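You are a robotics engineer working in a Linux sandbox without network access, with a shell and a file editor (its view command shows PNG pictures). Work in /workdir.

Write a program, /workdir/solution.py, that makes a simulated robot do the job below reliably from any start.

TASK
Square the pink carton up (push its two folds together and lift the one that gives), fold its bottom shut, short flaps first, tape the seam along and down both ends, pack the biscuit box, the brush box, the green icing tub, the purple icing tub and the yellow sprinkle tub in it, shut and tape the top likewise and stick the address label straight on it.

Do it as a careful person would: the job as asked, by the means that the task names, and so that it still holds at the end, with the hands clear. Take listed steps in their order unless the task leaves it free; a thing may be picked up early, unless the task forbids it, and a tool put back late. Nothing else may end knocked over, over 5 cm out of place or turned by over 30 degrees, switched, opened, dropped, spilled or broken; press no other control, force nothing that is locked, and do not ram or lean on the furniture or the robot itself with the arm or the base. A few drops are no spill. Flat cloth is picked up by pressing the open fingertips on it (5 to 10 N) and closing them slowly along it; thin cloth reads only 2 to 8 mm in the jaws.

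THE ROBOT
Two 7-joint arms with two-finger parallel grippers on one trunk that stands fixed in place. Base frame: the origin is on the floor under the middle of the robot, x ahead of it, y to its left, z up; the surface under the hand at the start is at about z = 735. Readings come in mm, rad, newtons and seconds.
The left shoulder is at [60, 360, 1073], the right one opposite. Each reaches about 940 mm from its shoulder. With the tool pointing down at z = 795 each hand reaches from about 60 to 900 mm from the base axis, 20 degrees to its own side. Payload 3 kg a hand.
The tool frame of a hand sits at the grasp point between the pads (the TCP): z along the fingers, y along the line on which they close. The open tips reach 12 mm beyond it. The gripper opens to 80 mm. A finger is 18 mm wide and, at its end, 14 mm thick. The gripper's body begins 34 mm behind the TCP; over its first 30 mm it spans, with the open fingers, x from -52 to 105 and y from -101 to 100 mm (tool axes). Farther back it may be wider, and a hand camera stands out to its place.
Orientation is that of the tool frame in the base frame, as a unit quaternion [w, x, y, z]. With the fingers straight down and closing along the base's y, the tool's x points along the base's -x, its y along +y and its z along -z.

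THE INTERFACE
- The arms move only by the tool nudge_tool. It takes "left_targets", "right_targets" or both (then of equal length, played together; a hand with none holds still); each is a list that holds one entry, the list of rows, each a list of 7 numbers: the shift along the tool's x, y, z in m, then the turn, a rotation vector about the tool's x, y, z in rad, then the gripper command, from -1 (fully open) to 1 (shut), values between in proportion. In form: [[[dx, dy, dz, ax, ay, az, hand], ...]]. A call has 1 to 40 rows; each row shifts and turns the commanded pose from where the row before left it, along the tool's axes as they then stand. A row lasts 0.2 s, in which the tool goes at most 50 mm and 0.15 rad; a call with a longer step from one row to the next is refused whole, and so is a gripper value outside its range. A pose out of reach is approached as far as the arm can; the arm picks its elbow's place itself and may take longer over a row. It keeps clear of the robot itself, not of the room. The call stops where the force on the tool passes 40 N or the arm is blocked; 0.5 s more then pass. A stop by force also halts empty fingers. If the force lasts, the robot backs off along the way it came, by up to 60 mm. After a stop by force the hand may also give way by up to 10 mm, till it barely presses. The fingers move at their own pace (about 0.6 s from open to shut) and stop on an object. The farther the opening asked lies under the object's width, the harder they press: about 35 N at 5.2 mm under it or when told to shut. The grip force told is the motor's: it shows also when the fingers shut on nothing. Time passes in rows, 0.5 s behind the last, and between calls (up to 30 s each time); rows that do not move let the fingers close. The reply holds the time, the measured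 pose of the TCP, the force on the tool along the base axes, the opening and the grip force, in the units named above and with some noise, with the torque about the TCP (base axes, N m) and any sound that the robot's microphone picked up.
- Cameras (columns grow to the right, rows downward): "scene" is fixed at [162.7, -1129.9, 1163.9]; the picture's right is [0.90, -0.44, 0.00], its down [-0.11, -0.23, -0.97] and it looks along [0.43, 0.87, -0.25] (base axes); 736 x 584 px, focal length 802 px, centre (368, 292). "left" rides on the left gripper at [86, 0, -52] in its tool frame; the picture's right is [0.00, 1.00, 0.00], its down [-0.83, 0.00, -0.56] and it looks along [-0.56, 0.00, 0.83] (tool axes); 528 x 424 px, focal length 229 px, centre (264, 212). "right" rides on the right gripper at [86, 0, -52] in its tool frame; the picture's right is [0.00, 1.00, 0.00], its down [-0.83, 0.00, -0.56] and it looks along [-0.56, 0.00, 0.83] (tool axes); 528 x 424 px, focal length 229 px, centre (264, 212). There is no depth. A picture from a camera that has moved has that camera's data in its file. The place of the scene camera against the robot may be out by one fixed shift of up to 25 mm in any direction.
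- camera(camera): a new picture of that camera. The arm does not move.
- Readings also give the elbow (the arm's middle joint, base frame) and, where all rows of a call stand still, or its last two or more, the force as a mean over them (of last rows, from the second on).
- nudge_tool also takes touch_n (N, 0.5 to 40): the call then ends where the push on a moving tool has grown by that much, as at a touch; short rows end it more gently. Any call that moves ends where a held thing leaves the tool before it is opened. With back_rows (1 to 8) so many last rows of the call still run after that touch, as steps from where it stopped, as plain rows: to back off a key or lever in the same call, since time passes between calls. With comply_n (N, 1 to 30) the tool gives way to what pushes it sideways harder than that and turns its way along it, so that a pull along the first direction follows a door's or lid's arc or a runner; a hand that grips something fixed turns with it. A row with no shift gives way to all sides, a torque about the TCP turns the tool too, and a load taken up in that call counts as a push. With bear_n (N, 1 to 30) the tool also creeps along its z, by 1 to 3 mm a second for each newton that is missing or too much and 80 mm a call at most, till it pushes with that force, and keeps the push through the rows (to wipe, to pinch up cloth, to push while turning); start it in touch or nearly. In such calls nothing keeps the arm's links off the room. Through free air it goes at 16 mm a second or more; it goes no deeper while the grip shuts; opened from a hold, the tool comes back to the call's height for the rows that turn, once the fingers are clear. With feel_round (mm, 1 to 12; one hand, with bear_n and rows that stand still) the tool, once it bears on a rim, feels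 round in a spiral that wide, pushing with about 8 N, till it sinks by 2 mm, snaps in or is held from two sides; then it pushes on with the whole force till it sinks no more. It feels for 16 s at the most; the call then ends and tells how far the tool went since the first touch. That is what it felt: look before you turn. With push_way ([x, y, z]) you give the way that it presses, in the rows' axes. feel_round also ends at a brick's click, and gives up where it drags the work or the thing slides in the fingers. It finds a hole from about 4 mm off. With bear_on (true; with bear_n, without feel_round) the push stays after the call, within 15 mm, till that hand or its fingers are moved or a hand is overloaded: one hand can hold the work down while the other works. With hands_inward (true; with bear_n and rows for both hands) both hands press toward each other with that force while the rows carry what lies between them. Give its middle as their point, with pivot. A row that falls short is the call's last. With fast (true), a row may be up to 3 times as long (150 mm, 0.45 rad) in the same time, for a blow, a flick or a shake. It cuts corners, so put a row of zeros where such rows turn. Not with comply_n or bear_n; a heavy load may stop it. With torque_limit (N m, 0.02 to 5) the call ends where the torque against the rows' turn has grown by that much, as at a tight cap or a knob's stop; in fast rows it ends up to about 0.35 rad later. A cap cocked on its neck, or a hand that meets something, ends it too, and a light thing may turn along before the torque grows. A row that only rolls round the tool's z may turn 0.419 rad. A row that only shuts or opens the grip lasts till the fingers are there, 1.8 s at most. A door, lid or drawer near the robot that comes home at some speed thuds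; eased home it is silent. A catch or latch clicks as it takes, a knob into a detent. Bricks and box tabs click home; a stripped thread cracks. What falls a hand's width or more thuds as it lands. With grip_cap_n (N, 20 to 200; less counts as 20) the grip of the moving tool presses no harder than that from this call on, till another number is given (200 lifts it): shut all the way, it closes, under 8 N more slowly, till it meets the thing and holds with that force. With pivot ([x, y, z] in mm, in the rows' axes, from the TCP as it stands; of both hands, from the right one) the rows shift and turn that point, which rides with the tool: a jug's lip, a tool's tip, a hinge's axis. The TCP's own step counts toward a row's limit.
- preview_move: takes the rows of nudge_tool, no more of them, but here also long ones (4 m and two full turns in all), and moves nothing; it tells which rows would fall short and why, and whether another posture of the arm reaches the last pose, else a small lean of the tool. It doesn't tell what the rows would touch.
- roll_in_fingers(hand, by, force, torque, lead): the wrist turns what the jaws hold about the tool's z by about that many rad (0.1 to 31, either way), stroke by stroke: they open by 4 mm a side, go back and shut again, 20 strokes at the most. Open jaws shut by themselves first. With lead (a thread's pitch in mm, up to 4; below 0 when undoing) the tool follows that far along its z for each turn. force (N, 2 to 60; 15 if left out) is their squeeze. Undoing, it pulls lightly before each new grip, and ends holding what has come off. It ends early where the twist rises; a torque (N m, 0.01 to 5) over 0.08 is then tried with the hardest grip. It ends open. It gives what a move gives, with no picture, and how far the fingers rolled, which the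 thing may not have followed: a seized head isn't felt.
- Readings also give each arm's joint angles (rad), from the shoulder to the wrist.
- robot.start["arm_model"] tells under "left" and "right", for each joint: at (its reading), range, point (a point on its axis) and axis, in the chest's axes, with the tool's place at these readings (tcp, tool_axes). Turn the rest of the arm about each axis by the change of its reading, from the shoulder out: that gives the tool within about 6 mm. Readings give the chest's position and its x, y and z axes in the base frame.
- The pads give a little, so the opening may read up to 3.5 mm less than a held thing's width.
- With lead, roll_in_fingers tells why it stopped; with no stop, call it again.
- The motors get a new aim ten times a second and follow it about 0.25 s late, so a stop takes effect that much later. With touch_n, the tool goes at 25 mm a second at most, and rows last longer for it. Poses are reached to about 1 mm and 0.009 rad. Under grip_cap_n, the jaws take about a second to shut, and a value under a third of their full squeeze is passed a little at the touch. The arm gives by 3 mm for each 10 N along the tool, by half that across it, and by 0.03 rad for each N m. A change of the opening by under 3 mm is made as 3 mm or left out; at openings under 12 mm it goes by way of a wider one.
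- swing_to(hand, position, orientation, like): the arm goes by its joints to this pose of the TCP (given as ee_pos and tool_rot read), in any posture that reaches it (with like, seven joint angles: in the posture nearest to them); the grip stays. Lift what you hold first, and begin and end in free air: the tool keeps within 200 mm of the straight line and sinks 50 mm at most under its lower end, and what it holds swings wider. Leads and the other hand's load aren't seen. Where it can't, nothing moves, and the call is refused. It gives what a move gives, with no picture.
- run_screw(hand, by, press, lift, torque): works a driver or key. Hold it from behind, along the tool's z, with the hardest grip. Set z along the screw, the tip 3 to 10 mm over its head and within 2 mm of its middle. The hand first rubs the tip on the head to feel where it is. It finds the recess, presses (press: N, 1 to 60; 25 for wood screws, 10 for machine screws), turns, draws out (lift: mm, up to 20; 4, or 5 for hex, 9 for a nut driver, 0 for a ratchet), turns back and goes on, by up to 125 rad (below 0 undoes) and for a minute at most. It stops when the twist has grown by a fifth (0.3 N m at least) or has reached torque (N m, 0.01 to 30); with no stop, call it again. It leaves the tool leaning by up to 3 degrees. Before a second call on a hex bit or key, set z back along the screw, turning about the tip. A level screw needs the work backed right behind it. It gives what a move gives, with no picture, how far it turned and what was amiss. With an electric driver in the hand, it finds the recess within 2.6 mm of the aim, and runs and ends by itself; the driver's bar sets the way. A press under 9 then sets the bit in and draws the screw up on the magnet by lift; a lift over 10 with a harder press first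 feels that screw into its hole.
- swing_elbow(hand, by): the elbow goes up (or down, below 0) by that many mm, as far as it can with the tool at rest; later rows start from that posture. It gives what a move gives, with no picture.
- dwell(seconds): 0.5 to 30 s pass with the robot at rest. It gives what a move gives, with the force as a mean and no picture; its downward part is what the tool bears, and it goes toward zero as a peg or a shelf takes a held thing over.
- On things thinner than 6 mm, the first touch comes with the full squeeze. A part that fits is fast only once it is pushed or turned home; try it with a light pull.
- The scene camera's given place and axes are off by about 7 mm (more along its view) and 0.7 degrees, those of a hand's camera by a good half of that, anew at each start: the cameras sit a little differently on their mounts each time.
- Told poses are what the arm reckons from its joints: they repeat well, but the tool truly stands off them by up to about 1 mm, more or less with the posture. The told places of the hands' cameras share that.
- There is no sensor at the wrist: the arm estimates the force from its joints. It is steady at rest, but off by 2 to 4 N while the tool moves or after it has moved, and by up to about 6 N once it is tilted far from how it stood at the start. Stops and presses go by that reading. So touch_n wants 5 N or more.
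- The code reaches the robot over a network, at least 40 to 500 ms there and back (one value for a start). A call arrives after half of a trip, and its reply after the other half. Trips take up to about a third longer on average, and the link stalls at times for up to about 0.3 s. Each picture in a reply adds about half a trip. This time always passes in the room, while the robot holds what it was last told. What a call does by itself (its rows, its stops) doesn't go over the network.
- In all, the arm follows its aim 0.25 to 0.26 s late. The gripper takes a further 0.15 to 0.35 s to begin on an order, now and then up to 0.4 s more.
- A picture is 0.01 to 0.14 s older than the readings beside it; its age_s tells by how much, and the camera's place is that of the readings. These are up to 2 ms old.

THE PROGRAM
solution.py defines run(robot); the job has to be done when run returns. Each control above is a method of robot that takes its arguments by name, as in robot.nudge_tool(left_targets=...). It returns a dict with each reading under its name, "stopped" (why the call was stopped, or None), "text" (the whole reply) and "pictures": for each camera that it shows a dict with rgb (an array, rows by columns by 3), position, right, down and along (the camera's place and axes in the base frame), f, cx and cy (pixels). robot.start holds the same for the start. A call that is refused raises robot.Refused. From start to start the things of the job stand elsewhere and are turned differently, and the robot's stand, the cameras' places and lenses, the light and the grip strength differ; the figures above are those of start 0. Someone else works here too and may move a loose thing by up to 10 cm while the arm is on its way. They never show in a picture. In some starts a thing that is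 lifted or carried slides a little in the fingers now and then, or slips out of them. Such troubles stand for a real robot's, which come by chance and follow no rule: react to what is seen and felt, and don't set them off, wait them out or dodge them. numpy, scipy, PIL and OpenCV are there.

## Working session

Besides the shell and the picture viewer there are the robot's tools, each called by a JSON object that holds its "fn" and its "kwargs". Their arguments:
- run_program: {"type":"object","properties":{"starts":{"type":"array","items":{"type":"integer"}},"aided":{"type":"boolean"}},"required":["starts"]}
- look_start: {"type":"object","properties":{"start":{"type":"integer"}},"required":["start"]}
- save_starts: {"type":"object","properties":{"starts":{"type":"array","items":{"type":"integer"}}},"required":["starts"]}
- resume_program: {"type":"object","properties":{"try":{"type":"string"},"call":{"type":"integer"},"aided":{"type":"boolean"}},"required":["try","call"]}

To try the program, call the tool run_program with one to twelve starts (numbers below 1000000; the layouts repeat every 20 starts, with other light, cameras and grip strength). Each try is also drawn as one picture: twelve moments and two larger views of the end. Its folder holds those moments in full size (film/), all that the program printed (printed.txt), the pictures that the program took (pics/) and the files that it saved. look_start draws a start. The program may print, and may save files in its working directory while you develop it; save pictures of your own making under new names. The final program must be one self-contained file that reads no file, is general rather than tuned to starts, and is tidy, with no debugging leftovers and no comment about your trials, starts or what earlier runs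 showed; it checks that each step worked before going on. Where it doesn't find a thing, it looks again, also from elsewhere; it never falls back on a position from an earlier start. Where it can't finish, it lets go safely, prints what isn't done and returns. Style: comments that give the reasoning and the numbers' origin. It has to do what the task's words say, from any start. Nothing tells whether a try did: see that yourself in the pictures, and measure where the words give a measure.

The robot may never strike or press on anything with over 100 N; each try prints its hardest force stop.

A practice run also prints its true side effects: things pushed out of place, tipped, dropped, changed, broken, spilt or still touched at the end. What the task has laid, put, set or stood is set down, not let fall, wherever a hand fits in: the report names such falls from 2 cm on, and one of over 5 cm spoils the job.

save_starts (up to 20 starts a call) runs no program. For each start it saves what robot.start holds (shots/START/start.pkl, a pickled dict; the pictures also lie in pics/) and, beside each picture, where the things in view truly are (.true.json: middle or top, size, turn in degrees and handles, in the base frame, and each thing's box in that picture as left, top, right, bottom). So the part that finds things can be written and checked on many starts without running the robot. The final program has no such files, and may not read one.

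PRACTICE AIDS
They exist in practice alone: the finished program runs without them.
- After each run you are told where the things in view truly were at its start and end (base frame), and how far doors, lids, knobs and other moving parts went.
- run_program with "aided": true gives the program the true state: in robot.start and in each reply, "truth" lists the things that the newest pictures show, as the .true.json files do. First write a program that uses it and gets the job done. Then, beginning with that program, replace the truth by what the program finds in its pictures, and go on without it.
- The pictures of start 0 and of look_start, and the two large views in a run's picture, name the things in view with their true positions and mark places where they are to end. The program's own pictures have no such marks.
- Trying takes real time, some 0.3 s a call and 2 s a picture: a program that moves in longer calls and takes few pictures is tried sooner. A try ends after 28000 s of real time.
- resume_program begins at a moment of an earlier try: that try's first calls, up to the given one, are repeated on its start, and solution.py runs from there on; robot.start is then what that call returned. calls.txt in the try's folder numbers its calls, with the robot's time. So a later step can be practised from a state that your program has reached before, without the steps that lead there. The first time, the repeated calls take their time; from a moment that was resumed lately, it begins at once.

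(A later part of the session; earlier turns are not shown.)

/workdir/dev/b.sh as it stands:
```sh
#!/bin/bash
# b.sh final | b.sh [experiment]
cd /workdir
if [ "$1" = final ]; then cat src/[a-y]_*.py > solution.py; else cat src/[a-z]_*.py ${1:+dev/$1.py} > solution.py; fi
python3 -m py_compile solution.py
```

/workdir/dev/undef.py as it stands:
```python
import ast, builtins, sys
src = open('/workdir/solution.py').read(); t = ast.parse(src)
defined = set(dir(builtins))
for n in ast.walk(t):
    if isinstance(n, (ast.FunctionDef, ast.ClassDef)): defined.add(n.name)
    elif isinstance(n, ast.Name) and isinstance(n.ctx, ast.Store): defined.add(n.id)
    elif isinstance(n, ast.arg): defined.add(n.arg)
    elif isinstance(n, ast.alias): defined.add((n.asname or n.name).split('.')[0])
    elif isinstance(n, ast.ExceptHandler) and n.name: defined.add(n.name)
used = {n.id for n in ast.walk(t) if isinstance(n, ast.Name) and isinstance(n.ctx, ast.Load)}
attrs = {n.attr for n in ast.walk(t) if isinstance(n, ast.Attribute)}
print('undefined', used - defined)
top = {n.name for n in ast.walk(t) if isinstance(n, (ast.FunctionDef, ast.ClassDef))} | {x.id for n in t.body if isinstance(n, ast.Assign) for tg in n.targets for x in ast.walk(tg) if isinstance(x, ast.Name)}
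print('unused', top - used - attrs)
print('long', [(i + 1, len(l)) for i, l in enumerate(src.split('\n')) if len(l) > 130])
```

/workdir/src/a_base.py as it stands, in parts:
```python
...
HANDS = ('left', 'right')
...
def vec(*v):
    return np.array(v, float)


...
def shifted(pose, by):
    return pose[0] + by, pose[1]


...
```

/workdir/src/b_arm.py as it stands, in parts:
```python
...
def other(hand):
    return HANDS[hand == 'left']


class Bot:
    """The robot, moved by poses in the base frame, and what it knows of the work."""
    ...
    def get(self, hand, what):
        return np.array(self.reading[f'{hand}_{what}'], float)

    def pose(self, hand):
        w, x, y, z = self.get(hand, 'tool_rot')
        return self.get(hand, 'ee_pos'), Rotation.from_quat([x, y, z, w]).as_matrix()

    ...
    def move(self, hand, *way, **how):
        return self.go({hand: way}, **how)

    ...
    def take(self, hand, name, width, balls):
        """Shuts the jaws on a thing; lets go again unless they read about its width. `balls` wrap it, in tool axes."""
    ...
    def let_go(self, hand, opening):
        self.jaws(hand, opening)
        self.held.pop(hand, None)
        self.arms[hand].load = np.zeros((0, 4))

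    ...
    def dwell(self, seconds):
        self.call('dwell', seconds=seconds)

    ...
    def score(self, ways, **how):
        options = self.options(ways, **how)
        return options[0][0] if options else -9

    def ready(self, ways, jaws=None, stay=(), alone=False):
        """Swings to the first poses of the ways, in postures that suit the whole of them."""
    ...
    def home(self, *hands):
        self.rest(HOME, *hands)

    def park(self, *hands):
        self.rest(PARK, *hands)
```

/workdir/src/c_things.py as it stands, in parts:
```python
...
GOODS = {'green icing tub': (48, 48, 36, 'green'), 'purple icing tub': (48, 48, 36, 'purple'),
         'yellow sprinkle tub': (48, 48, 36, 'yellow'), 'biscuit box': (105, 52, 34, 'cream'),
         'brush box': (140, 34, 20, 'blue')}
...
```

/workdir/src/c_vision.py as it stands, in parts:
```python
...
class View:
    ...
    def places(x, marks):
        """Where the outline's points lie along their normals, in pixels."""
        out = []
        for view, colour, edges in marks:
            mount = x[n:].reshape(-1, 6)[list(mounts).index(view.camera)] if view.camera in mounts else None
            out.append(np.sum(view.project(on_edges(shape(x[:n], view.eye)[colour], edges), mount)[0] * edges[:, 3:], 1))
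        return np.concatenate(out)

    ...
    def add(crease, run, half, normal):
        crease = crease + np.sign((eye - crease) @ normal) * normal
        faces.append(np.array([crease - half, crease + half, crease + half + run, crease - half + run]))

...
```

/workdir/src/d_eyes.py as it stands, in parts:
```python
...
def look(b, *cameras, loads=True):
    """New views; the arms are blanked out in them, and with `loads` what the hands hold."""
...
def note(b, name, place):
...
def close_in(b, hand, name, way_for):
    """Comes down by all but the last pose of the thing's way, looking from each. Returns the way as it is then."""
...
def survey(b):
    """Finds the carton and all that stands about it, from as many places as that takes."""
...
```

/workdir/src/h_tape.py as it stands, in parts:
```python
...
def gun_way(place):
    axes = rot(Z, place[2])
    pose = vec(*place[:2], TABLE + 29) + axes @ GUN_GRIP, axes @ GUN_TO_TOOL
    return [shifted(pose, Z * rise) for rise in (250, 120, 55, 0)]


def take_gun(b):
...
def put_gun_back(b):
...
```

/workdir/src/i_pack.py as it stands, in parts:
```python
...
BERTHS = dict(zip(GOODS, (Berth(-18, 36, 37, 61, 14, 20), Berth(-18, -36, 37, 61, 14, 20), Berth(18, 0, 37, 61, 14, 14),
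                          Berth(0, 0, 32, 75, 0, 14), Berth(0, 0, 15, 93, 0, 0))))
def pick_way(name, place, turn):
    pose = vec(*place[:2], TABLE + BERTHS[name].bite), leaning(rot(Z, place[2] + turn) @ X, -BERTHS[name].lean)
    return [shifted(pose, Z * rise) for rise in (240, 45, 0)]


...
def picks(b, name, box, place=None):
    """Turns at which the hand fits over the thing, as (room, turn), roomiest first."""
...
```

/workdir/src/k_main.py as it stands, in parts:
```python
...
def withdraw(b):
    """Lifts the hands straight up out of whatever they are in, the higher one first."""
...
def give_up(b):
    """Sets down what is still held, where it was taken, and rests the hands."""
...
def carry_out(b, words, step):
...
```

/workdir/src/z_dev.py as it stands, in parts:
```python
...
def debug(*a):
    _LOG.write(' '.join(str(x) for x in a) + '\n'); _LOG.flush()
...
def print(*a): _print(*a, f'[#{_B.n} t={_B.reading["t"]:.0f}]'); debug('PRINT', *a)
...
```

```bash
cd /workdir && cat > dev/e34.py <<'E'

# grip test: is the shallow grip good enough when a thing slides a little, and how do dropped things land?
def tname(name): return {'tape gun': 'red tape gun'}.get(name, name)
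def rel(b, hand, name):
    look(b, hand); t = b.truth.get(tname(name)); p, R = b.pose(hand)
    return (R.T @ (vec(*t.get('handles', [t['centre']])[0]) - p), t['tilt']) if t else (np.full(3, np.nan), 0)
def run(robot):
    b = Bot(robot)
    with suppress(Trouble): survey(b) if False else carry_out(b, 'survey', lambda b: survey(b)) if False else survey(b)
    out = set()
    for rnd in range(2):
        for name in (*GOODS, 'tape gun'):
            if name in out or name not in b.places: continue
            deep = (rnd + len(name)) % 2; hand = 'right'; t0 = None
            try:
                if name == 'tape gun':
                    b.park('left'); take_gun(b); t0 = b.reading['t'] - 4; way = gun_way(b.places[name])
                    r0 = rel(b, hand, name); b.move(hand, shifted(way[0], vec(0, 200, 0)), step=20); b.dwell(5); b.move(hand, way[0], step=20)
                    r1 = rel(b, hand, name); put_gun_back(b)
                else:
                    length, width, height, _ = GOODS[name]; ch = []
                    for h in HANDS:
                        for room, turn in picks(b, name, None)[:12:2]:
                            if room > 8: ch.append((min(b.score({h: pick_way(name, b.places[name], turn)}, alone=True), 0.3) + room / 30, h, turn))
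                    if not ch or max(ch)[0] < 0.2: continue
                    _, hand, turn = max(ch); b.park(other(hand)); b.ready({hand: pick_way(name, b.places[name], turn)}, width + 18)
                    way = close_in(b, hand, name, lambda place: pick_way(name, place, turn))
                    if deep and name != 'brush box': way[2] = shifted(way[2], -(BERTHS[name].bite - 21) * Z)
                    b.move(hand, way[1]); b.move(hand, way[2], step=8)
                    b.take(hand, name, width, np.zeros((0, 4))); t0 = b.reading['t']; r0 = rel(b, hand, name)
                    b.move(hand, way[0], step=25); b.move(hand, (vec(500, 0, 1000), way[0][1]), step=30); b.move(hand, way[0], step=30); b.move(hand, way[1])
                    r1 = rel(b, hand, name); b.move(hand, way[2], step=8, touch_n=8); b.let_go(hand, width + 18); note(b, name, b.places[name]); b.move(hand, way[0])
                d = b.pose(hand)[1] @ (r1[0] - r0[0])
                if np.abs(d).max() > 1.2 or abs(r1[1] - r0[1]) > 2: print(name, 'deep' * deep, 'slid', d, r1[1])
                else: debug('OK', name, deep)
            except Trouble as e:
                z = b.pose(hand)[0]; dt = t0 and round(b.reading['t'] - t0, 1); withdraw(b)
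                if hand in b.held:
                    if b.get(hand, 'grip_width') > 10: print(name, 'trouble', e); give_up(b); continue
                    b.let_go(hand, 80)
                b.gun_place = None; b.home(); look(b); t = b.truth.get(tname(name))
                print(name, 'deep' * deep, str(e)[:45], 'after', dt, 'at', z.round(), '->', t and (t['centre'], t['yaw'], t['tilt']))
                if t and t['tilt'] < 20 and t['centre'][2] < 770 and abs(t['yaw']) < 60 + 999 * (name != 'tape gun'): note(b, name, vec(*t.get('handles', [t['centre']])[0][:2], t['yaw']))
                else: out.add(name)
E
dev/b.sh e34 && python3 dev/undef.py | head -1
```

```text
undefined set()
```

{"fn": "run_program", "kwargs": {"starts": [108,110,116,117,101,102,103,105,106,109], "aided": true}}

```text
start 108: the program ran to its end; ended at 368 s after 183 calls; force stops 0; side effects: parcel gun on the floor; picture: runs/076_start108/film.png
truly, at the start (base frame, mm): pink carton middle [482.0, 47.0, 737.0], turned -64.0 degrees; biscuit box middle [813.0, 81.0, 752.0], turned 113.0 degrees; pink carton inside top [441.0, 27.0, 813.0], turned -64.0 degrees; brush box middle [711.0, 24.0, 745.0], turned -96.0 degrees; green icing tub middle [657.0, -261.0, 753.0], turned -125.0 degrees; purple icing tub middle [635.0, 215.0, 753.0], turned 71.0 degrees; yellow sprinkle tub middle [439.0, 226.0, 753.0], turned 100.0 degrees; address label middle [726.0, 233.0, 810.0], turned -98.0 degrees; pink carton right bottom flap middle [483.0, -152.0, 739.0], turned to -0.0 degrees (shut 90.0, open 0.0); pink carton back bottom flap middle [466.0, -127.0, 746.0], turned to 0.0 degrees (shut 90.0, open 0.0); pink carton right wall middle [560.0, -116.0, 739.0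], turned to 2.0 degrees (shut 90.0, open 0.0); pink carton back wall middle [547.0, -89.0, 746.0], turned to 178.0 degrees (shut 90.0, open 0.0); pink carton right top flap middle [636.0, -79.0, 739.0], turned to -0.0 degrees (shut 90.0, open 0.0); pink carton back top flap middle [627.0, -50.0, 746.0], turned to 0.0 degrees (shut 90.0, open 0.0); red tape gun middle [562.0, -398.0, 764.0], turned 9.0 degrees; pink carton left top flap middle [545.0, 110.0, 743.0], turned to 0.0 degrees (shut 90.0, open 0.0)
truly, at the end (base frame, mm): biscuit box middle [813.0, 81.0, 752.0], turned 113.0 degrees; pink carton inside top [441.0, 27.0, 813.0], turned -64.0 degrees; brush box middle [714.0, 23.0, 745.0], turned -96.0 degrees; green icing tub middle [659.0, -257.0, 753.0], turned -124.0 degrees; purple icing tub middle [636.0, 218.0, 753.0], turned 71.0 degrees; yellow sprinkle tub middle [529.0, 256.0, 753.0], turned 105.0 degrees; address label middle [726.0, 233.0, 810.0], turned -98.0 degrees; pink carton back top flap middle [627.0, -50.0, 746.0], turned to 0.0 degrees (shut 90.0, open 0.0); pink carton right top flap middle [636.0, -79.0, 739.0], turned to -0.0 degrees (shut 90.0, open 0.0); pink carton front top flap middle [562.0, 85.0, 737.0], turned to 0.0 degrees (shut 90.0, open 0.0); label feeder middle [752.0, 229.0, 772.0], turned -98.0 degrees; pink carton left top flap middle [545.0, 110.0, 743.0], turned to 0.0 degrees (shut 90.0, open 0.0); pink carton back wall middle [547.0, -89.0, 746.0], turned to 178.0 degrees (shut 90.0, open 0.0); pink carton right wall middle [560.0, -116.0, 739.0], turned to 2.0 degrees (shut 90.0, open 0.0); carton leaflet middle [882.0, -215.0, 868.0], turned -94.0 degrees; pink carton left wall middle [469.0, 74.0, 743.0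], turned to 2.0 degrees (shut 90.0, open 0.0)
truly, parts that move: pink carton right bottom flap turns from 90 (shut) to 0 (open) degrees: -0 at the start, -0 to -0 on the way, -0 at the end; pink carton back bottom flap turns from 90 (shut) to 0 (open) degrees: 0 at the start, 0 to 0 on the way, 0 at the end; pink carton right wall turns from 90 (shut) to 0 (open) degrees: 2 at the start, 2 to 2 on the way, 2 at the end; pink carton back wall turns from 90 (shut) to 0 (open) degrees: 178 at the start, 178 to 178 on the way, 178 at the end; pink carton right top flap turns from 90 (shut) to 0 (open) degrees: -0 at the start, -0 to -0 on the way, -0 at the end; pink carton back top flap turns from 90 (shut) to 0 (open) degrees: 0 at the start, 0 to 0 on the way, 0 at the end; pink carton left top flap turns from 90 (shut) to 0 (open) degrees: 0 at the start, 0 to 0 on the way, 0 at the end; pink carton front bottom flap turns from 90 (shut) to 0 (open) degrees: 0 at the start, 0 to 0 on the way, 0 at the end
purple icing tub  slid [-0.3  1.4  0.7] 0 [#51 t=103]
yellow sprinkle tub deep the yellow sprinkle tub has been moved after None at [440. 228. 817.] -> ([528.0, 255.0, 753.0], 105.0, 0) [#63 t=124]
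tape gun  stopped in row 8 (right hand): the held thing after 21.7 at [ 520. -423.  884.] -> None [#109 t=210]
yellow sprinkle tub  slid [-1.5 -0.4 -1.4] 0 [#164 t=330]

start 110: the program ran to its end; ended at 405 s after 246 calls; force stops 0; side effects: none; picture: runs/076_start110/film.png
truly, at the start (base frame, mm): pink carton middle [496.0, 6.0, 737.0], turned -77.0 degrees; biscuit box middle [721.0, 78.0, 752.0], turned 157.0 degrees; pink carton inside top [452.0, -4.0, 813.0], turned -77.0 degrees; brush box middle [739.0, -78.0, 745.0], turned -86.0 degrees; green icing tub middle [715.0, -246.0, 753.0], turned -58.0 degrees; purple icing tub middle [460.0, 202.0, 753.0], turned -175.0 degrees; yellow sprinkle tub middle [556.0, 318.0, 753.0], turned 103.0 degrees; address label middle [662.0, 273.0, 810.0], turned -82.0 degrees; label feeder middle [688.0, 276.0, 772.0], turned -82.0 degrees; pink carton back top flap middle [617.0, -119.0, 746.0], turned to 0.0 degrees (shut 90.0, open 0.0); pink carton right top flap middle [620.0, -149.0, 739.0], turned to -0.0 degrees (shut 90.0, open 0.0); pink carton back wall middle [530.0, -139.0, 746.0], turned to 178.0 degrees (shut 90.0, open 0.0); pink carton left wall middle [489.0, 36.0, 743.0], turned to 2.0 degrees (shut 90.0, open 0.0); pink carton right wall middle [537.0, -169.0, 739.0], turned to 2.0 degrees (shut 90.0, open 0.0); pink carton left top flap middle [571.0, 55.0, 743.0], turned to 0.0 degrees (shut 90.0, open 0.0); carton leaflet middle [888.0, -248.0, 868.0], turned -91.0 degrees
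truly, at the end (base frame, mm): pink carton middle [496.0, 6.0, 737.0], turned -77.0 degrees; biscuit box middle [721.0, 80.0, 752.0], turned 157.0 degrees; pink carton inside top [452.0, -4.0, 813.0], turned -77.0 degrees; brush box middle [734.0, -78.0, 745.0], turned -86.0 degrees; green icing tub middle [721.0, -242.0, 753.0], turned -58.0 degrees; purple icing tub middle [461.0, 210.0, 753.0], turned -174.0 degrees; yellow sprinkle tub middle [557.0, 308.0, 753.0], turned 101.0 degrees; address label middle [662.0, 273.0, 810.0], turned -82.0 degrees; red tape gun middle [587.0, -373.0, 764.0], turned 4.0 degrees; pink carton right wall middle [537.0, -169.0, 739.0], turned to 2.0 degrees (shut 90.0, open 0.0); pink carton right bottom flap middle [455.0, -188.0, 739.0], turned to -0.0 degrees (shut 90.0, open 0.0); pink carton back wall middle [530.0, -139.0, 746.0], turned to 178.0 degrees (shut 90.0, open 0.0); pink carton back bottom flap middle [444.0, -160.0, 746.0], turned to 0.0 degrees (shut 90.0, open 0.0); pink carton right top flap middle [620.0, -149.0, 739.0], turned to -0.0 degrees (shut 90.0, open 0.0); pink carton back top flap middle [617.0, -119.0, 746.0], turned to 0.0 degrees (shut 90.0, open 0.0); carton leaflet middle [896.0, -250.0, 868.0], turned -93.0 degrees
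truly, parts that move: pink carton back top flap turns from 90 (shut) to 0 (open) degrees: 0 at the start, 0 to 0 on the way, 0 at the end; pink carton right top flap turns from 90 (shut) to 0 (open) degrees: -0 at the start, -0 to -0 on the way, -0 at the end; pink carton back wall turns from 90 (shut) to 0 (open) degrees: 178 at the start, 178 to 178 on the way, 178 at the end; pink carton left wall turns from 90 (shut) to 0 (open) degrees: 2 at the start, 2 to 2 on the way, 2 at the end; pink carton right wall turns from 90 (shut) to 0 (open) degrees: 2 at the start, 2 to 2 on the way, 2 at the end; pink carton left top flap turns from 90 (shut) to 0 (open) degrees: 0 at the start, 0 to 0 on the way, 0 at the end; pink carton back bottom flap turns from 90 (shut) to 0 (open) degrees: 0 at the start, 0 to 0 on the way, 0 at the end; pink carton right bottom flap turns from 90 (shut) to 0 (open) degrees: -0 at the start, -0 to -0 on the way, -0 at the end
brush box deep slid [ 0.3 -0.4 -4.2] 0 [#105 t=174]

start 116: the program ran to its end; ended at 456 s after 244 calls; force stops 0; side effects: none; picture: runs/076_start116/film.png
truly, at the start (base frame, mm): pink carton middle [503.0, 76.0, 737.0], turned -100.0 degrees; biscuit box middle [702.0, 145.0, 752.0], turned 80.0 degrees; pink carton inside top [459.0, 84.0, 813.0], turned -100.0 degrees; brush box middle [689.0, -50.0, 745.0], turned -99.0 degrees; green icing tub middle [655.0, -196.0, 753.0], turned -29.0 degrees; purple icing tub middle [492.0, 252.0, 753.0], turned 63.0 degrees; yellow sprinkle tub middle [506.0, 416.0, 753.0], turned -74.0 degrees; address label middle [665.0, 294.0, 810.0], turned -102.0 degrees; pink carton right top flap middle [556.0, -116.0, 739.0], turned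 to -0.0 degrees (shut 90.0, open 0.0); pink carton back top flap middle [565.0, -87.0, 746.0], turned to 0.0 degrees (shut 90.0, open 0.0); pink carton right wall middle [472.0, -102.0, 739.0], turned to 2.0 degrees (shut 90.0, open 0.0); pink carton back wall middle [477.0, -72.0, 746.0], turned to 178.0 degrees (shut 90.0, open 0.0); red tape gun middle [482.0, -340.0, 764.0], turned 10.0 degrees; pink carton right bottom flap middle [388.0, -87.0, 739.0], turned to -0.0 degrees (shut 90.0, open 0.0); pink carton back bottom flap middle [390.0, -56.0, 746.0], turned to 0.0 degrees (shut 90.0, open 0.0); pink carton front top flap middle [591.0, 60.0, 737.0], turned to 0.0 degrees (shut 90.0, open 0.0)
truly, at the end (base frame, mm): pink carton middle [503.0, 76.0, 737.0], turned -100.0 degrees; biscuit box middle [705.0, 145.0, 752.0], turned 80.0 degrees; pink carton inside top [459.0, 84.0, 813.0], turned -100.0 degrees; brush box middle [689.0, -49.0, 745.0], turned -99.0 degrees; green icing tub middle [657.0, -195.0, 753.0], turned -29.0 degrees; purple icing tub middle [492.0, 253.0, 753.0], turned 63.0 degrees; yellow sprinkle tub middle [500.0, 415.0, 753.0], turned -78.0 degrees; address label middle [665.0, 294.0, 810.0], turned -102.0 degrees; red tape gun middle [475.0, -340.0, 764.0], turned 9.0 degrees; pink carton right wall middle [472.0, -102.0, 739.0], turned to 2.0 degrees (shut 90.0, open 0.0); pink carton right top flap middle [556.0, -116.0, 739.0], turned to -0.0 degrees (shut 90.0, open 0.0); pink carton right bottom flap middle [388.0, -87.0, 739.0], turned to -0.0 degrees (shut 90.0, open 0.0); pink carton back wall middle [477.0, -72.0, 746.0], turned to 178.0 degrees (shut 90.0, open 0.0); pink carton back top flap middle [565.0, -87.0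, 746.0], turned to 0.0 degrees (shut 90.0, open 0.0); pink carton back bottom flap middle [390.0, -56.0, 746.0], turned to 0.0 degrees (shut 90.0, open 0.0)
truly, parts that move: pink carton right top flap turns from 90 (shut) to 0 (open) degrees: -0 at the start, -0 to -0 on the way, -0 at the end; pink carton back top flap turns from 90 (shut) to 0 (open) degrees: 0 at the start, 0 to 0 on the way, 0 at the end; pink carton right wall turns from 90 (shut) to 0 (open) degrees: 2 at the start, 2 to 2 on the way, 2 at the end; pink carton back wall turns from 90 (shut) to 0 (open) degrees: 178 at the start, 178 to 178 on the way, 178 at the end; pink carton right bottom flap turns from 90 (shut) to 0 (open) degrees: -0 at the start, -0 to -0 on the way, -0 at the end; pink carton back bottom flap turns from 90 (shut) to 0 (open) degrees: 0 at the start, 0 to 0 on the way, 0 at the end; pink carton front top flap turns from 90 (shut) to 0 (open) degrees: 0 at the start, 0 to 0 on the way, 0 at the end; pink carton left bottom flap turns from 90 (shut) to 0 (open) degrees: 0 at the start, 0 to 0 on the way, 0 at the end
yellow sprinkle tub trouble a pose was out of reach [#63 t=116]
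biscuit box deep the biscuit box is not seen after None at [703. 142. 814.] -> ([702.0, 145.0, 752.0], 80.0, 0) [#83 t=152]
tape gun  slid [-0.7 -1.   1.4] 1 [#126 t=234]
yellow sprinkle tub trouble a pose was out of reach [#175 t=325]
biscuit box  slid [ 0.8  1.2 -1.4] 0 [#201 t=376]

start 117: the program ran to its end; ended at 490 s after 230 calls; force stops 0; side effects: none; picture: runs/076_start117/film.png
truly, at the start (base frame, mm): pink carton middle [644.0, 42.0, 737.0], turned -99.0 degrees; biscuit box middle [807.0, 80.0, 752.0], turned -101.0 degrees; pink carton inside top [600.0, 49.0, 813.0], turned -99.0 degrees; brush box middle [802.0, -70.0, 745.0], turned -102.0 degrees; green icing tub middle [792.0, -231.0, 753.0], turned -81.0 degrees; purple icing tub middle [619.0, 227.0, 753.0], turned 41.0 degrees; yellow sprinkle tub middle [536.0, 241.0, 753.0], turned 32.0 degrees; address label middle [748.0, 239.0, 810.0], turned -72.0 degrees; pink carton back bottom flap middle [533.0, -93.0, 746.0], turned to 0.0 degrees (shut 90.0, open 0.0); pink carton back wall middle [621.0, -106.0, 746.0], turned to 178.0 degrees (shut 90.0, open 0.0); pink carton right bottom flap middle [533.0, -123.0, 739.0], turned to -0.0 degrees (shut 90.0, open 0.0); pink carton right wall middle [616.0, -136.0, 739.0], turned to 2.0 degrees (shut 90.0, open 0.0); pink carton back top flap middle [709.0, -120.0, 746.0], turned to 0.0 degrees (shut 90.0, open 0.0); pink carton right top flap middle [700.0, -149.0, 739.0], turned to -0.0 degrees (shut 90.0, open 0.0); pink carton front bottom flap middle [556.0, 55.0, 737.0], turned to 0.0 degrees (shut 90.0, open 0.0); pink carton left bottom flap middle [564.0, 85.0, 743.0], turned to 0.0 degrees (shut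 90.0, open 0.0)
truly, at the end (base frame, mm): pink carton middle [635.0, 40.0, 737.0], turned -97.0 degrees; biscuit box middle [806.0, 80.0, 752.0], turned -100.0 degrees; pink carton inside top [591.0, 46.0, 813.0], turned -97.0 degrees; brush box middle [803.0, -70.0, 745.0], turned -102.0 degrees; green icing tub middle [797.0, -231.0, 753.0], turned -81.0 degrees; purple icing tub middle [672.0, 268.0, 753.0], turned 41.0 degrees; yellow sprinkle tub middle [537.0, 244.0, 753.0], turned 33.0 degrees; address label middle [748.0, 239.0, 810.0], turned -72.0 degrees; red tape gun middle [676.0, -359.0, 764.0], turned 7.0 degrees; pink carton right top flap middle [698.0, -149.0, 739.0], turned to -0.0 degrees (shut 90.0, open 0.0); pink carton right wall middle [614.0, -138.0, 739.0], turned to 2.0 degrees (shut 90.0, open 0.0); pink carton back top flap middle [705.0, -119.0, 746.0], turned to 0.0 degrees (shut 90.0, open 0.0); pink carton back wall middle [617.0, -108.0, 746.0], turned to 178.0 degrees (shut 90.0, open 0.0); pink carton right bottom flap middle [529.0, -128.0, 739.0], turned to -0.0 degrees (shut 90.0, open 0.0); pink carton back bottom flap middle [529.0, -98.0, 746.0], turned to 0.0 degrees (shut 90.0, open 0.0); carton leaflet middle [1016.0, -239.0, 868.0], turned -82.0 degrees
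truly, parts that move: pink carton back bottom flap turns from 90 (shut) to 0 (open) degrees: 0 at the start, 0 to 0 on the way, 0 at the end; pink carton back wall turns from 90 (shut) to 0 (open) degrees: 178 at the start, 178 to 178 on the way, 178 at the end; pink carton right bottom flap turns from 90 (shut) to 0 (open) degrees: -0 at the start, -0 to -0 on the way, -0 at the end; pink carton right wall turns from 90 (shut) to 0 (open) degrees: 2 at the start, 2 to 2 on the way, 2 at the end; pink carton back top flap turns from 90 (shut) to 0 (open) degrees: 0 at the start, 0 to 0 on the way, 0 at the end; pink carton right top flap turns from 90 (shut) to 0 (open) degrees: -0 at the start, -0 to -0 on the way, -0 at the end; pink carton front bottom flap turns from 90 (shut) to 0 (open) degrees: 0 at the start, 0 to 0 on the way, 0 at the end; pink carton left bottom flap turns from 90 (shut) to 0 (open) degrees: 0 at the start, 0 to 0 on the way, 0 at the end
green icing tub deep slid [ 0.3 -1.8 -1.3] 14 [#36 t=72]
brush box trouble a pose was out of reach [#105 t=221]
purple icing tub deep the purple icing tub has been moved after None at [618. 226. 817.] -> ([672.0, 268.0, 753.0], 41.0, 0) [#168 t=355]

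start 101: the program ran to its end; ended at 339 s after 179 calls; force stops 0; side effects: none; picture: runs/076_start101/film.png
truly, at the start (base frame, mm): pink carton middle [438.0, 55.0, 737.0], turned -83.0 degrees; biscuit box middle [682.0, 77.0, 752.0], turned 6.0 degrees; pink carton inside top [394.0, 49.0, 813.0], turned -83.0 degrees; brush box middle [627.0, 213.0, 745.0], turned 7.0 degrees; green icing tub middle [693.0, -2.0, 753.0], turned 65.0 degrees; purple icing tub middle [404.0, 297.0, 753.0], turned -7.0 degrees; yellow sprinkle tub middle [389.0, 447.0, 753.0], turned 109.0 degrees; address label middle [575.0, 345.0, 810.0], turned -108.0 degrees; pink carton back wall middle [457.0, -93.0, 746.0], turned to 178.0 degrees (shut 90.0, open 0.0); pink carton back top flap middle [545.0, -82.0, 746.0], turned to 0.0 degrees (shut 90.0, open 0.0); pink carton right wall middle [461.0, -124.0, 739.0], turned to 2.0 degrees (shut 90.0, open 0.0); pink carton back bottom flap middle [369.0, -105.0, 746.0], turned to 0.0 degrees (shut 90.0, open 0.0); pink carton front top flap middle [526.0, 67.0, 737.0], turned to 0.0 degrees (shut 90.0, open 0.0); pink carton left wall middle [434.0, 85.0, 743.0], turned to 2.0 degrees (shut 90.0, open 0.0); pink carton left top flap middle [518.0, 96.0, 743.0], turned to 0.0 degrees (shut 90.0, open 0.0); pink carton right bottom flap middle [377.0, -134.0, 739.0], turned to -0.0 degrees (shut 90.0, open 0.0)
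truly, at the end (base frame, mm): pink carton middle [438.0, 55.0, 737.0], turned -83.0 degrees; biscuit box middle [682.0, 77.0, 752.0], turned 6.0 degrees; pink carton inside top [394.0, 49.0, 813.0], turned -83.0 degrees; brush box middle [627.0, 213.0, 745.0], turned 7.0 degrees; green icing tub middle [692.0, -3.0, 753.0], turned 65.0 degrees; purple icing tub middle [404.0, 295.0, 753.0], turned -8.0 degrees; yellow sprinkle tub middle [388.0, 448.0, 753.0], turned 109.0 degrees; address label middle [575.0, 345.0, 810.0], turned -108.0 degrees; red tape gun middle [502.0, -274.0, 764.0], turned 15.0 degrees; pink carton right wall middle [461.0, -124.0, 739.0], turned to 2.0 degrees (shut 90.0, open 0.0); pink carton right bottom flap middle [377.0, -134.0, 739.0], turned to -0.0 degrees (shut 90.0, open 0.0); pink carton back wall middle [457.0, -93.0, 746.0], turned to 178.0 degrees (shut 90.0, open 0.0); pink carton back bottom flap middle [369.0, -105.0, 746.0], turned to 0.0 degrees (shut 90.0, open 0.0); pink carton back top flap middle [545.0, -82.0, 746.0], turned to 0.0 degrees (shut 90.0, open 0.0); label feeder middle [600.0, 337.0, 772.0], turned -108.0 degrees; carton leaflet middle [866.0, -205.0, 868.0], turned -89.0 degrees
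truly, parts that move: pink carton back wall turns from 90 (shut) to 0 (open) degrees: 178 at the start, 178 to 178 on the way, 178 at the end; pink carton back top flap turns from 90 (shut) to 0 (open) degrees: 0 at the start, 0 to 0 on the way, 0 at the end; pink carton right wall turns from 90 (shut) to 0 (open) degrees: 2 at the start, 2 to 2 on the way, 2 at the end; pink carton back bottom flap turns from 90 (shut) to 0 (open) degrees: 0 at the start, 0 to 0 on the way, 0 at the end; pink carton front top flap turns from 90 (shut) to 0 (open) degrees: 0 at the start, 0 to 0 on the way, 0 at the end; pink carton left wall turns from 90 (shut) to 0 (open) degrees: 2 at the start, 2 to 2 on the way, 2 at the end; pink carton left top flap turns from 90 (shut) to 0 (open) degrees: 0 at the start, 0 to 0 on the way, 0 at the end; pink carton right bottom flap turns from 90 (shut) to 0 (open) degrees: -0 at the start, -0 to -0 on the way, -0 at the end
yellow sprinkle tub trouble a pose was out of reach [#144 t=270]

start 102: the program ran to its end; ended at 381 s after 215 calls; force stops 0; side effects: parcel gun on the floor; picture: runs/076_start102/film.png
truly, at the start (base frame, mm): pink carton middle [515.0, 115.0, 737.0], turned -90.0 degrees; biscuit box middle [782.0, 221.0, 752.0], turned -108.0 degrees; pink carton inside top [470.0, 115.0, 813.0], turned -90.0 degrees; brush box middle [704.0, -9.0, 745.0], turned -72.0 degrees; green icing tub middle [723.0, -145.0, 753.0], turned 170.0 degrees; purple icing tub middle [518.0, 286.0, 753.0], turned -159.0 degrees; yellow sprinkle tub middle [407.0, 414.0, 753.0], turned -58.0 degrees; address label middle [630.0, 345.0, 810.0], turned -90.0 degrees; pink carton back wall middle [515.0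, -35.0, 746.0], turned to 178.0 degrees (shut 90.0, open 0.0); pink carton back bottom flap middle [426.0, -35.0, 746.0], turned to 0.0 degrees (shut 90.0, open 0.0); pink carton right wall middle [515.0, -65.0, 739.0], turned to 2.0 degrees (shut 90.0, open 0.0); pink carton right bottom flap middle [430.0, -65.0, 739.0], turned to -0.0 degrees (shut 90.0, open 0.0); pink carton back top flap middle [604.0, -35.0, 746.0], turned to 0.0 degrees (shut 90.0, open 0.0); pink carton right top flap middle [600.0, -65.0, 739.0], turned to -0.0 degrees (shut 90.0, open 0.0); label feeder middle [656.0, 345.0, 772.0], turned -90.0 degrees; pink carton front bottom flap middle [426.0, 115.0, 737.0], turned to 0.0 degrees (shut 90.0, open 0.0)
truly, at the end (base frame, mm): biscuit box middle [785.0, 222.0, 752.0], turned -108.0 degrees; pink carton inside top [470.0, 115.0, 813.0], turned -90.0 degrees; brush box middle [704.0, -9.0, 745.0], turned -72.0 degrees; green icing tub middle [723.0, -144.0, 753.0], turned 170.0 degrees; purple icing tub middle [509.0, 377.0, 753.0], turned -150.0 degrees; yellow sprinkle tub middle [436.0, 268.0, 753.0], turned -57.0 degrees; address label middle [630.0, 345.0, 810.0], turned -90.0 degrees; pink carton back top flap middle [604.0, -35.0, 746.0], turned to 0.0 degrees (shut 90.0, open 0.0); carton leaflet middle [869.0, -145.0, 868.0], turned -90.0 degrees; pink carton right top flap middle [600.0, -65.0, 739.0], turned to -0.0 degrees (shut 90.0, open 0.0); pink carton front top flap middle [604.0, 115.0, 737.0], turned to 0.0 degrees (shut 90.0, open 0.0); pink carton back wall middle [515.0, -35.0, 746.0], turned to 178.0 degrees (shut 90.0, open 0.0); pink carton left top flap middle [600.0, 145.0, 743.0], turned to 0.0 degrees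 (shut 90.0, open 0.0); pink carton right wall middle [515.0, -65.0, 739.0], turned to 2.0 degrees (shut 90.0, open 0.0); pink carton left wall middle [515.0, 145.0, 743.0], turned to 2.0 degrees (shut 90.0, open 0.0); pink carton back bottom flap middle [426.0, -35.0, 746.0], turned to 0.0 degrees (shut 90.0, open 0.0)
truly, parts that move: pink carton back wall turns from 90 (shut) to 0 (open) degrees: 178 at the start, 178 to 178 on the way, 178 at the end; pink carton back bottom flap turns from 90 (shut) to 0 (open) degrees: 0 at the start, 0 to 0 on the way, 0 at the end; pink carton right wall turns from 90 (shut) to 0 (open) degrees: 2 at the start, 2 to 2 on the way, 2 at the end; pink carton right bottom flap turns from 90 (shut) to 0 (open) degrees: -0 at the start, -0 to -0 on the way, -0 at the end; pink carton back top flap turns from 90 (shut) to 0 (open) degrees: 0 at the start, 0 to 0 on the way, 0 at the end; pink carton right top flap turns from 90 (shut) to 0 (open) degrees: -0 at the start, -0 to -0 on the way, -0 at the end; pink carton front bottom flap turns from 90 (shut) to 0 (open) degrees: 0 at the start, 0 to 0 on the way, 0 at the end; pink carton left wall turns from 90 (shut) to 0 (open) degrees: 2 at the start, 2 to 2 on the way, 2 at the end
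purple icing tub  the purple icing tub has been moved after None at [520. 287. 818.] -> ([509.0, 377.0, 753.0], -150.0, 0) [#43 t=74]
brush box deep slid [-0.9 -0.7 -1.2] 0 [#99 t=178]
tape gun  stopped in row 8 (right hand): the held thing after None at [ 519. -311.  952.] -> None [#117 t=205]
purple icing tub trouble a pose was out of reach [#150 t=268]
yellow sprinkle tub  stopped in row 7 (left hand): the held thing  after 5.2 at [ 447.  233. 1005.] -> ([436.0, 268.0, 753.0], -57.0, 0) [#177 t=312]

start 103: the program ran to its end; ended at 423 s after 242 calls; force stops 0; side effects: none; picture: runs/076_start103/film.png
truly, at the start (base frame, mm): pink carton middle [575.0, 47.0, 737.0], turned -108.0 degrees; biscuit box middle [782.0, 119.0, 752.0], turned 71.0 degrees; pink carton inside top [532.0, 61.0, 813.0], turned -108.0 degrees; brush box middle [743.0, -155.0, 745.0], turned -101.0 degrees; green icing tub middle [659.0, -251.0, 753.0], turned -113.0 degrees; purple icing tub middle [681.0, 390.0, 753.0], turned -175.0 degrees; yellow sprinkle tub middle [529.0, 249.0, 753.0], turned 26.0 degrees; address label middle [728.0, 269.0, 810.0], turned -99.0 degrees; pink carton back top flap middle [614.0, -123.0, 746.0], turned to 0.0 degrees (shut 90.0, open 0.0); pink carton right top flap middle [601.0, -150.0, 739.0], turned to -0.0 degrees (shut 90.0, open 0.0); red tape gun middle [611.0, -379.0, 764.0], turned 4.0 degrees; label feeder middle [754.0, 265.0, 772.0], turned -99.0 degrees; pink carton right wall middle [520.0, -125.0, 739.0], turned to 2.0 degrees (shut 90.0, open 0.0); pink carton back wall middle [529.0, -96.0, 746.0], turned to 178.0 degrees (shut 90.0, open 0.0); pink carton left bottom flap middle [503.0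, 102.0, 743.0], turned to 0.0 degrees (shut 90.0, open 0.0); pink carton right bottom flap middle [439.0, -99.0, 739.0], turned to -0.0 degrees (shut 90.0, open 0.0)
truly, at the end (base frame, mm): biscuit box middle [782.0, 119.0, 752.0], turned 71.0 degrees; pink carton inside top [533.0, 61.0, 814.0], turned -108.0 degrees; brush box middle [744.0, -156.0, 745.0], turned -101.0 degrees; green icing tub middle [658.0, -261.0, 753.0], turned -176.0 degrees; purple icing tub middle [677.0, 387.0, 753.0], turned -175.0 degrees; yellow sprinkle tub middle [531.0, 250.0, 753.0], turned 26.0 degrees; address label middle [728.0, 269.0, 810.0], turned -99.0 degrees; red tape gun middle [616.0, -379.0, 764.0], turned 3.0 degrees; pink carton right top flap middle [601.0, -150.0, 739.0], turned to -0.1 degrees (shut 90.0, open 0.0); pink carton back top flap middle [614.0, -123.0, 746.0], turned to 0.5 degrees (shut 90.0, open 0.0); pink carton right wall middle [520.0, -124.0, 739.0], turned to 2.0 degrees (shut 90.0, open 0.0); pink carton back wall middle [529.0, -96.0, 746.0], turned to 178.0 degrees (shut 90.0, open 0.0); pink carton right bottom flap middle [439.0, -98.0, 739.0], turned to 0.1 degrees (shut 90.0, open 0.0); pink carton back bottom flap middle [445.0, -68.0, 746.0], turned to 0.0 degrees (shut 90.0, open 0.0)
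truly, parts that move: pink carton back top flap turns from 90 (shut) to 0 (open) degrees: 0 at the start, 0 to 0.5 on the way, 0.5 at the end; pink carton right top flap turns from 90 (shut) to 0 (open) degrees: -0 at the start, -0.1 to -0 on the way, -0.1 at the end; pink carton right wall turns from 90 (shut) to 0 (open) degrees: 2 at the start, 2 to 2 on the way, 2 at the end; pink carton back wall turns from 90 (shut) to 0 (open) degrees: 178 at the start, 178 to 178 on the way, 178 at the end; pink carton left bottom flap turns from 90 (shut) to 0 (open) degrees: 0 at the start, 0 to 0 on the way, 0 at the end; pink carton right bottom flap turns from 90 (shut) to 0 (open) degrees: -0 at the start, -0 to 0.1 on the way, 0.1 at the end; pink carton front top flap turns from 90 (shut) to 0 (open) degrees: 0 at the start, 0 to 0.1 on the way, 0.1 at the end; pink carton back bottom flap turns from 90 (shut) to 0 (open) degrees: 0 at the start, 0 to 0 on the way, 0 at the end
green icing tub deep stopped in row 5 (right hand): the held thing after 10.3 at [ 659. -250.  817.] -> ([656.0, -262.0, 753.0], -176.0, 0) [#35 t=60]
biscuit box deep the biscuit box is not seen after None at [785. 118. 811.] -> ([782.0, 119.0, 752.0], 71.0, 0) [#87 t=152]
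biscuit box  the biscuit box is not seen after None at [785. 116. 812.] -> ([782.0, 119.0, 752.0], 71.0, 0) [#199 t=347]
tape gun deep slid [-1.5 -1.4  0.1] 0 [#242 t=423]

start 105: the program ran to its end; ended at 358 s after 225 calls; force stops 0; side effects: none; picture: runs/076_start105/film.png
truly, at the start (base frame, mm): pink carton middle [582.0, 13.0, 737.0], turned -93.0 degrees; biscuit box middle [791.0, 118.0, 752.0], turned 52.0 degrees; pink carton inside top [538.0, 15.0, 813.0], turned -93.0 degrees; brush box middle [781.0, -79.0, 745.0], turned -85.0 degrees; green icing tub middle [745.0, -205.0, 753.0], turned -90.0 degrees; purple icing tub middle [542.0, 406.0, 753.0], turned -15.0 degrees; yellow sprinkle tub middle [443.0, 236.0, 753.0], turned -104.0 degrees; address label middle [642.0, 274.0, 810.0], turned -82.0 degrees; pink carton back top flap middle [664.0, -141.0, 746.0], turned to 0.0 degrees (shut 90.0, open 0.0); pink carton back wall middle [575.0, -137.0, 746.0], turned to 178.0 degrees (shut 90.0, open 0.0); pink carton right wall middle [574.0, -167.0, 739.0], turned to 2.0 degrees (shut 90.0, open 0.0); pink carton front top flap middle [671.0, 9.0, 737.0], turned to 0.0 degrees (shut 90.0, open 0.0); pink carton left top flap middle [669.0, 39.0, 743.0], turned to 0.0 degrees (shut 90.0, open 0.0); red tape gun middle [594.0, -317.0, 764.0], turned 4.0 degrees; pink carton back bottom flap middle [486.0, -132.0, 746.0], turned to 0.0 degrees (shut 90.0, open 0.0); pink carton left wall middle [584.0, 43.0, 743.0], turned to 2.0 degrees (shut 90.0, open 0.0)
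truly, at the end (base frame, mm): pink carton middle [582.0, 13.0, 737.0], turned -93.0 degrees; biscuit box middle [850.0, 85.0, 752.0], turned 50.0 degrees; pink carton inside top [538.0, 15.0, 813.0], turned -93.0 degrees; brush box middle [779.0, -78.0, 745.0], turned -85.0 degrees; green icing tub middle [746.0, -203.0, 753.0], turned -89.0 degrees; purple icing tub middle [531.0, 301.0, 753.0], turned -21.0 degrees; yellow sprinkle tub middle [443.0, 238.0, 753.0], turned -104.0 degrees; address label middle [642.0, 274.0, 810.0], turned -82.0 degrees; red tape gun middle [594.0, -321.0, 764.0], turned 4.0 degrees; pink carton right wall middle [574.0, -167.0, 739.0], turned to 2.0 degrees (shut 90.0, open 0.0); pink carton right bottom flap middle [489.0, -163.0, 739.0], turned to -0.0 degrees (shut 90.0, open 0.0); pink carton back wall middle [575.0, -137.0, 746.0], turned to 178.0 degrees (shut 90.0, open 0.0); pink carton back bottom flap middle [486.0, -132.0, 746.0], turned to 0.0 degrees (shut 90.0, open 0.0); pink carton back top flap middle [664.0, -141.0, 746.0], turned to 0.0 degrees (shut 90.0, open 0.0)
truly, parts that move: pink carton back top flap turns from 90 (shut) to 0 (open) degrees: 0 at the start, 0 to 0 on the way, 0 at the end; pink carton back wall turns from 90 (shut) to 0 (open) degrees: 178 at the start, 178 to 178 on the way, 178 at the end; pink carton right wall turns from 90 (shut) to 0 (open) degrees: 2 at the start, 2 to 2 on the way, 2 at the end; pink carton front top flap turns from 90 (shut) to 0 (open) degrees: 0 at the start, 0 to 0 on the way, 0 at the end; pink carton left top flap turns from 90 (shut) to 0 (open) degrees: 0 at the start, 0 to 0 on the way, 0 at the end; pink carton back bottom flap turns from 90 (shut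) to 0 (open) degrees: 0 at the start, 0 to 0 on the way, 0 at the end; pink carton left wall turns from 90 (shut) to 0 (open) degrees: 2 at the start, 2 to 2 on the way, 2 at the end; pink carton right bottom flap turns from 90 (shut) to 0 (open) degrees: -0 at the start, -0 to -0 on the way, -0 at the end
purple icing tub  stopped in row 5 (left hand): the held thing  after 4.3 at [ 528.  265. 1009.] -> ([530.0, 303.0, 753.0], -19.0, 0) [#52 t=76]
biscuit box deep the biscuit box is not seen after None at [803. 110. 813.] -> ([850.0, 85.0, 752.0], 50.0, 0) [#85 t=124]

start 106: the program ran to its end; ended at 401 s after 244 calls; force stops 0; side effects: none; picture: runs/076_start106/film.png
truly, at the start (base frame, mm): biscuit box middle [680.0, 30.0, 752.0], turned -112.0 degrees; pink carton inside top [356.0, 39.0, 813.0], turned -95.0 degrees; brush box middle [573.0, -107.0, 745.0], turned 69.0 degrees; green icing tub middle [527.0, -233.0, 753.0], turned -3.0 degrees; purple icing tub middle [413.0, 226.0, 753.0], turned -148.0 degrees; yellow sprinkle tub middle [327.0, 216.0, 753.0], turned -175.0 degrees; address label middle [560.0, 237.0, 810.0], turned -67.0 degrees; label feeder middle [584.0, 248.0, 772.0], turned -67.0 degrees; carton leaflet middle [808.0, -269.0, 868.0], turned -80.0 degrees; pink carton back top flap middle [475.0, -122.0, 746.0], turned to 0.0 degrees (shut 90.0, open 0.0); pink carton right top flap middle [468.0, -152.0, 739.0], turned to -0.0 degrees (shut 90.0, open 0.0); red tape gun middle [474.0, -389.0, 764.0], turned 11.0 degrees; pink carton left top flap middle [487.0, 57.0, 743.0], turned to 0.0 degrees (shut 90.0, open 0.0); pink carton right wall middle [384.0, -145.0, 739.0], turned to 2.0 degrees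 (shut 90.0, open 0.0); pink carton front top flap middle [488.0, 27.0, 737.0], turned to 0.0 degrees (shut 90.0, open 0.0); pink carton back wall middle [387.0, -114.0, 746.0], turned to 178.0 degrees (shut 90.0, open 0.0)
truly, at the end (base frame, mm): pink carton middle [400.0, 35.0, 737.0], turned -95.0 degrees; biscuit box middle [681.0, 30.0, 752.0], turned -112.0 degrees; pink carton inside top [356.0, 39.0, 813.0], turned -95.0 degrees; brush box middle [575.0, -108.0, 745.0], turned 69.0 degrees; green icing tub middle [529.0, -234.0, 753.0], turned 1.0 degrees; purple icing tub middle [407.0, 208.0, 753.0], turned -148.0 degrees; yellow sprinkle tub middle [327.0, 215.0, 753.0], turned -179.0 degrees; address label middle [560.0, 237.0, 810.0], turned -67.0 degrees; red tape gun middle [474.0, -393.0, 764.0], turned 11.0 degrees; pink carton right top flap middle [468.0, -152.0, 739.0], turned to -0.0 degrees (shut 90.0, open 0.0); pink carton right wall middle [384.0, -145.0, 739.0], turned to 2.0 degrees (shut 90.0, open 0.0); pink carton back top flap middle [475.0, -122.0, 746.0], turned to 0.0 degrees (shut 90.0, open 0.0); pink carton back wall middle [387.0, -114.0, 746.0], turned to 178.0 degrees (shut 90.0, open 0.0); pink carton right bottom flap middle [299.0, -137.0, 739.0], turned to -0.0 degrees (shut 90.0, open 0.0); pink carton back bottom flap middle [298.0, -106.0, 746.0], turned to 0.0 degrees (shut 90.0, open 0.0); carton leaflet middle [808.0, -269.0, 868.0], turned -80.0 degrees
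truly, parts that move: pink carton back top flap turns from 90 (shut) to 0 (open) degrees: 0 at the start, 0 to 0 on the way, 0 at the end; pink carton right top flap turns from 90 (shut) to 0 (open) degrees: -0 at the start, -0 to -0 on the way, -0 at the end; pink carton left top flap turns from 90 (shut) to 0 (open) degrees: 0 at the start, 0 to 0 on the way, 0 at the end; pink carton right wall turns from 90 (shut) to 0 (open) degrees: 2 at the start, 2 to 2 on the way, 2 at the end; pink carton front top flap turns from 90 (shut) to 0 (open) degrees: 0 at the start, 0 to 0 on the way, 0 at the end; pink carton back wall turns from 90 (shut) to 0 (open) degrees: 178 at the start, 178 to 178 on the way, 178 at the end; pink carton left wall turns from 90 (shut) to 0 (open) degrees: 2 at the start, 2 to 2 on the way, 2 at the end; pink carton left bottom flap turns from 90 (shut) to 0 (open) degrees: 0 at the start, 0 to 0 on the way, 0 at the end
green icing tub deep slid [ 1.7 -1.5  0.1] 0 [#32 t=53]
purple icing tub  stopped in row 5 (right hand): the held thing after 1.7 at [413. 225. 882.] -> ([407.0, 210.0, 753.0], -147.0, 0) [#49 t=76]
purple icing tub deep slid [ 0.6 -1.6 -0.2] 0 [#165 t=270]
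tape gun deep slid [ 0.3 -2.1 -0.2] 0 [#244 t=401]

start 109: the program ran to its end; ended at 399 s after 209 calls; force stops 0; side effects: none; picture: runs/076_start109/film.png
truly, at the start (base frame, mm): pink carton middle [492.0, -9.0, 737.0], turned -101.0 degrees; biscuit box middle [481.0, 167.0, 752.0], turned 172.0 degrees; pink carton inside top [448.0, -1.0, 813.0], turned -101.0 degrees; brush box middle [648.0, -118.0, 745.0], turned -92.0 degrees; green icing tub middle [659.0, -236.0, 753.0], turned -72.0 degrees; purple icing tub middle [345.0, 348.0, 753.0], turned 124.0 degrees; yellow sprinkle tub middle [465.0, 302.0, 753.0], turned -63.0 degrees; address label middle [590.0, 284.0, 810.0], turned -53.0 degrees; carton leaflet middle [839.0, -273.0, 868.0], turned -100.0 degrees; pink carton back top flap middle [550.0, -174.0, 746.0], turned to 0.0 degrees (shut 90.0, open 0.0); label feeder middle [611.0, 299.0, 772.0], turned -53.0 degrees; pink carton right top flap middle [541.0, -202.0, 739.0], turned to -0.0 degrees (shut 90.0, open 0.0); red tape gun middle [489.0, -399.0, 764.0], turned 10.0 degrees; pink carton back wall middle [463.0, -157.0, 746.0], turned to 178.0 degrees (shut 90.0, open 0.0); pink carton right wall middle [457.0, -186.0, 739.0], turned to 2.0 degrees (shut 90.0, open 0.0); pink carton front top flap middle [579.0, -26.0, 737.0], turned to 0.0 degrees (shut 90.0, open 0.0)
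truly, at the end (base frame, mm): pink carton middle [492.0, -9.0, 737.0], turned -101.0 degrees; biscuit box middle [482.0, 171.0, 752.0], turned 172.0 degrees; pink carton inside top [448.0, -1.0, 813.0], turned -101.0 degrees; brush box middle [649.0, -117.0, 745.0], turned -92.0 degrees; green icing tub middle [659.0, -235.0, 753.0], turned -72.0 degrees; purple icing tub middle [346.0, 352.0, 753.0], turned 125.0 degrees; yellow sprinkle tub middle [465.0, 306.0, 753.0], turned -64.0 degrees; address label middle [590.0, 284.0, 810.0], turned -53.0 degrees; pink carton back top flap middle [550.0, -174.0, 746.0], turned to 0.0 degrees (shut 90.0, open 0.0); pink carton front top flap middle [579.0, -26.0, 737.0], turned to 0.0 degrees (shut 90.0, open 0.0); pink carton left top flap middle [581.0, 4.0, 743.0], turned to 0.0 degrees (shut 90.0, open 0.0); pink carton right top flap middle [541.0, -202.0, 739.0], turned to -0.0 degrees (shut 90.0, open 0.0); carton leaflet middle [839.0, -273.0, 868.0], turned -100.0 degrees; pink carton back wall middle [463.0, -157.0, 746.0], turned to 178.0 degrees (shut 90.0, open 0.0); pink carton left wall middle [497.0, 20.0, 743.0], turned to 2.0 degrees (shut 90.0, open 0.0); pink carton right wall middle [457.0, -186.0, 739.0], turned to 2.0 degrees (shut 90.0, open 0.0)
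truly, parts that move: pink carton back top flap turns from 90 (shut) to 0 (open) degrees: 0 at the start, 0 to 0 on the way, 0 at the end; pink carton right top flap turns from 90 (shut) to 0 (open) degrees: -0 at the start, -0 to -0 on the way, -0 at the end; pink carton back wall turns from 90 (shut) to 0 (open) degrees: 178 at the start, 178 to 178 on the way, 178 at the end; pink carton right wall turns from 90 (shut) to 0 (open) degrees: 2 at the start, 2 to 2 on the way, 2 at the end; pink carton front top flap turns from 90 (shut) to 0 (open) degrees: 0 at the start, 0 to 0 on the way, 0 at the end; pink carton left top flap turns from 90 (shut) to 0 (open) degrees: 0 at the start, 0 to 0 on the way, 0 at the end; pink carton right bottom flap turns from 90 (shut) to 0 (open) degrees: -0 at the start, -0 to -0 on the way, -0 at the end; pink carton back bottom flap turns from 90 (shut) to 0 (open) degrees: 0 at the start, 0 to 0 on the way, 0 at the end
tape gun  stopped in row 8 (right hand): the held thing after None at [ 452. -422.  959.] -> ([452.0, -461.0, 776.0], 44.0, 97) [#120 t=229]
```

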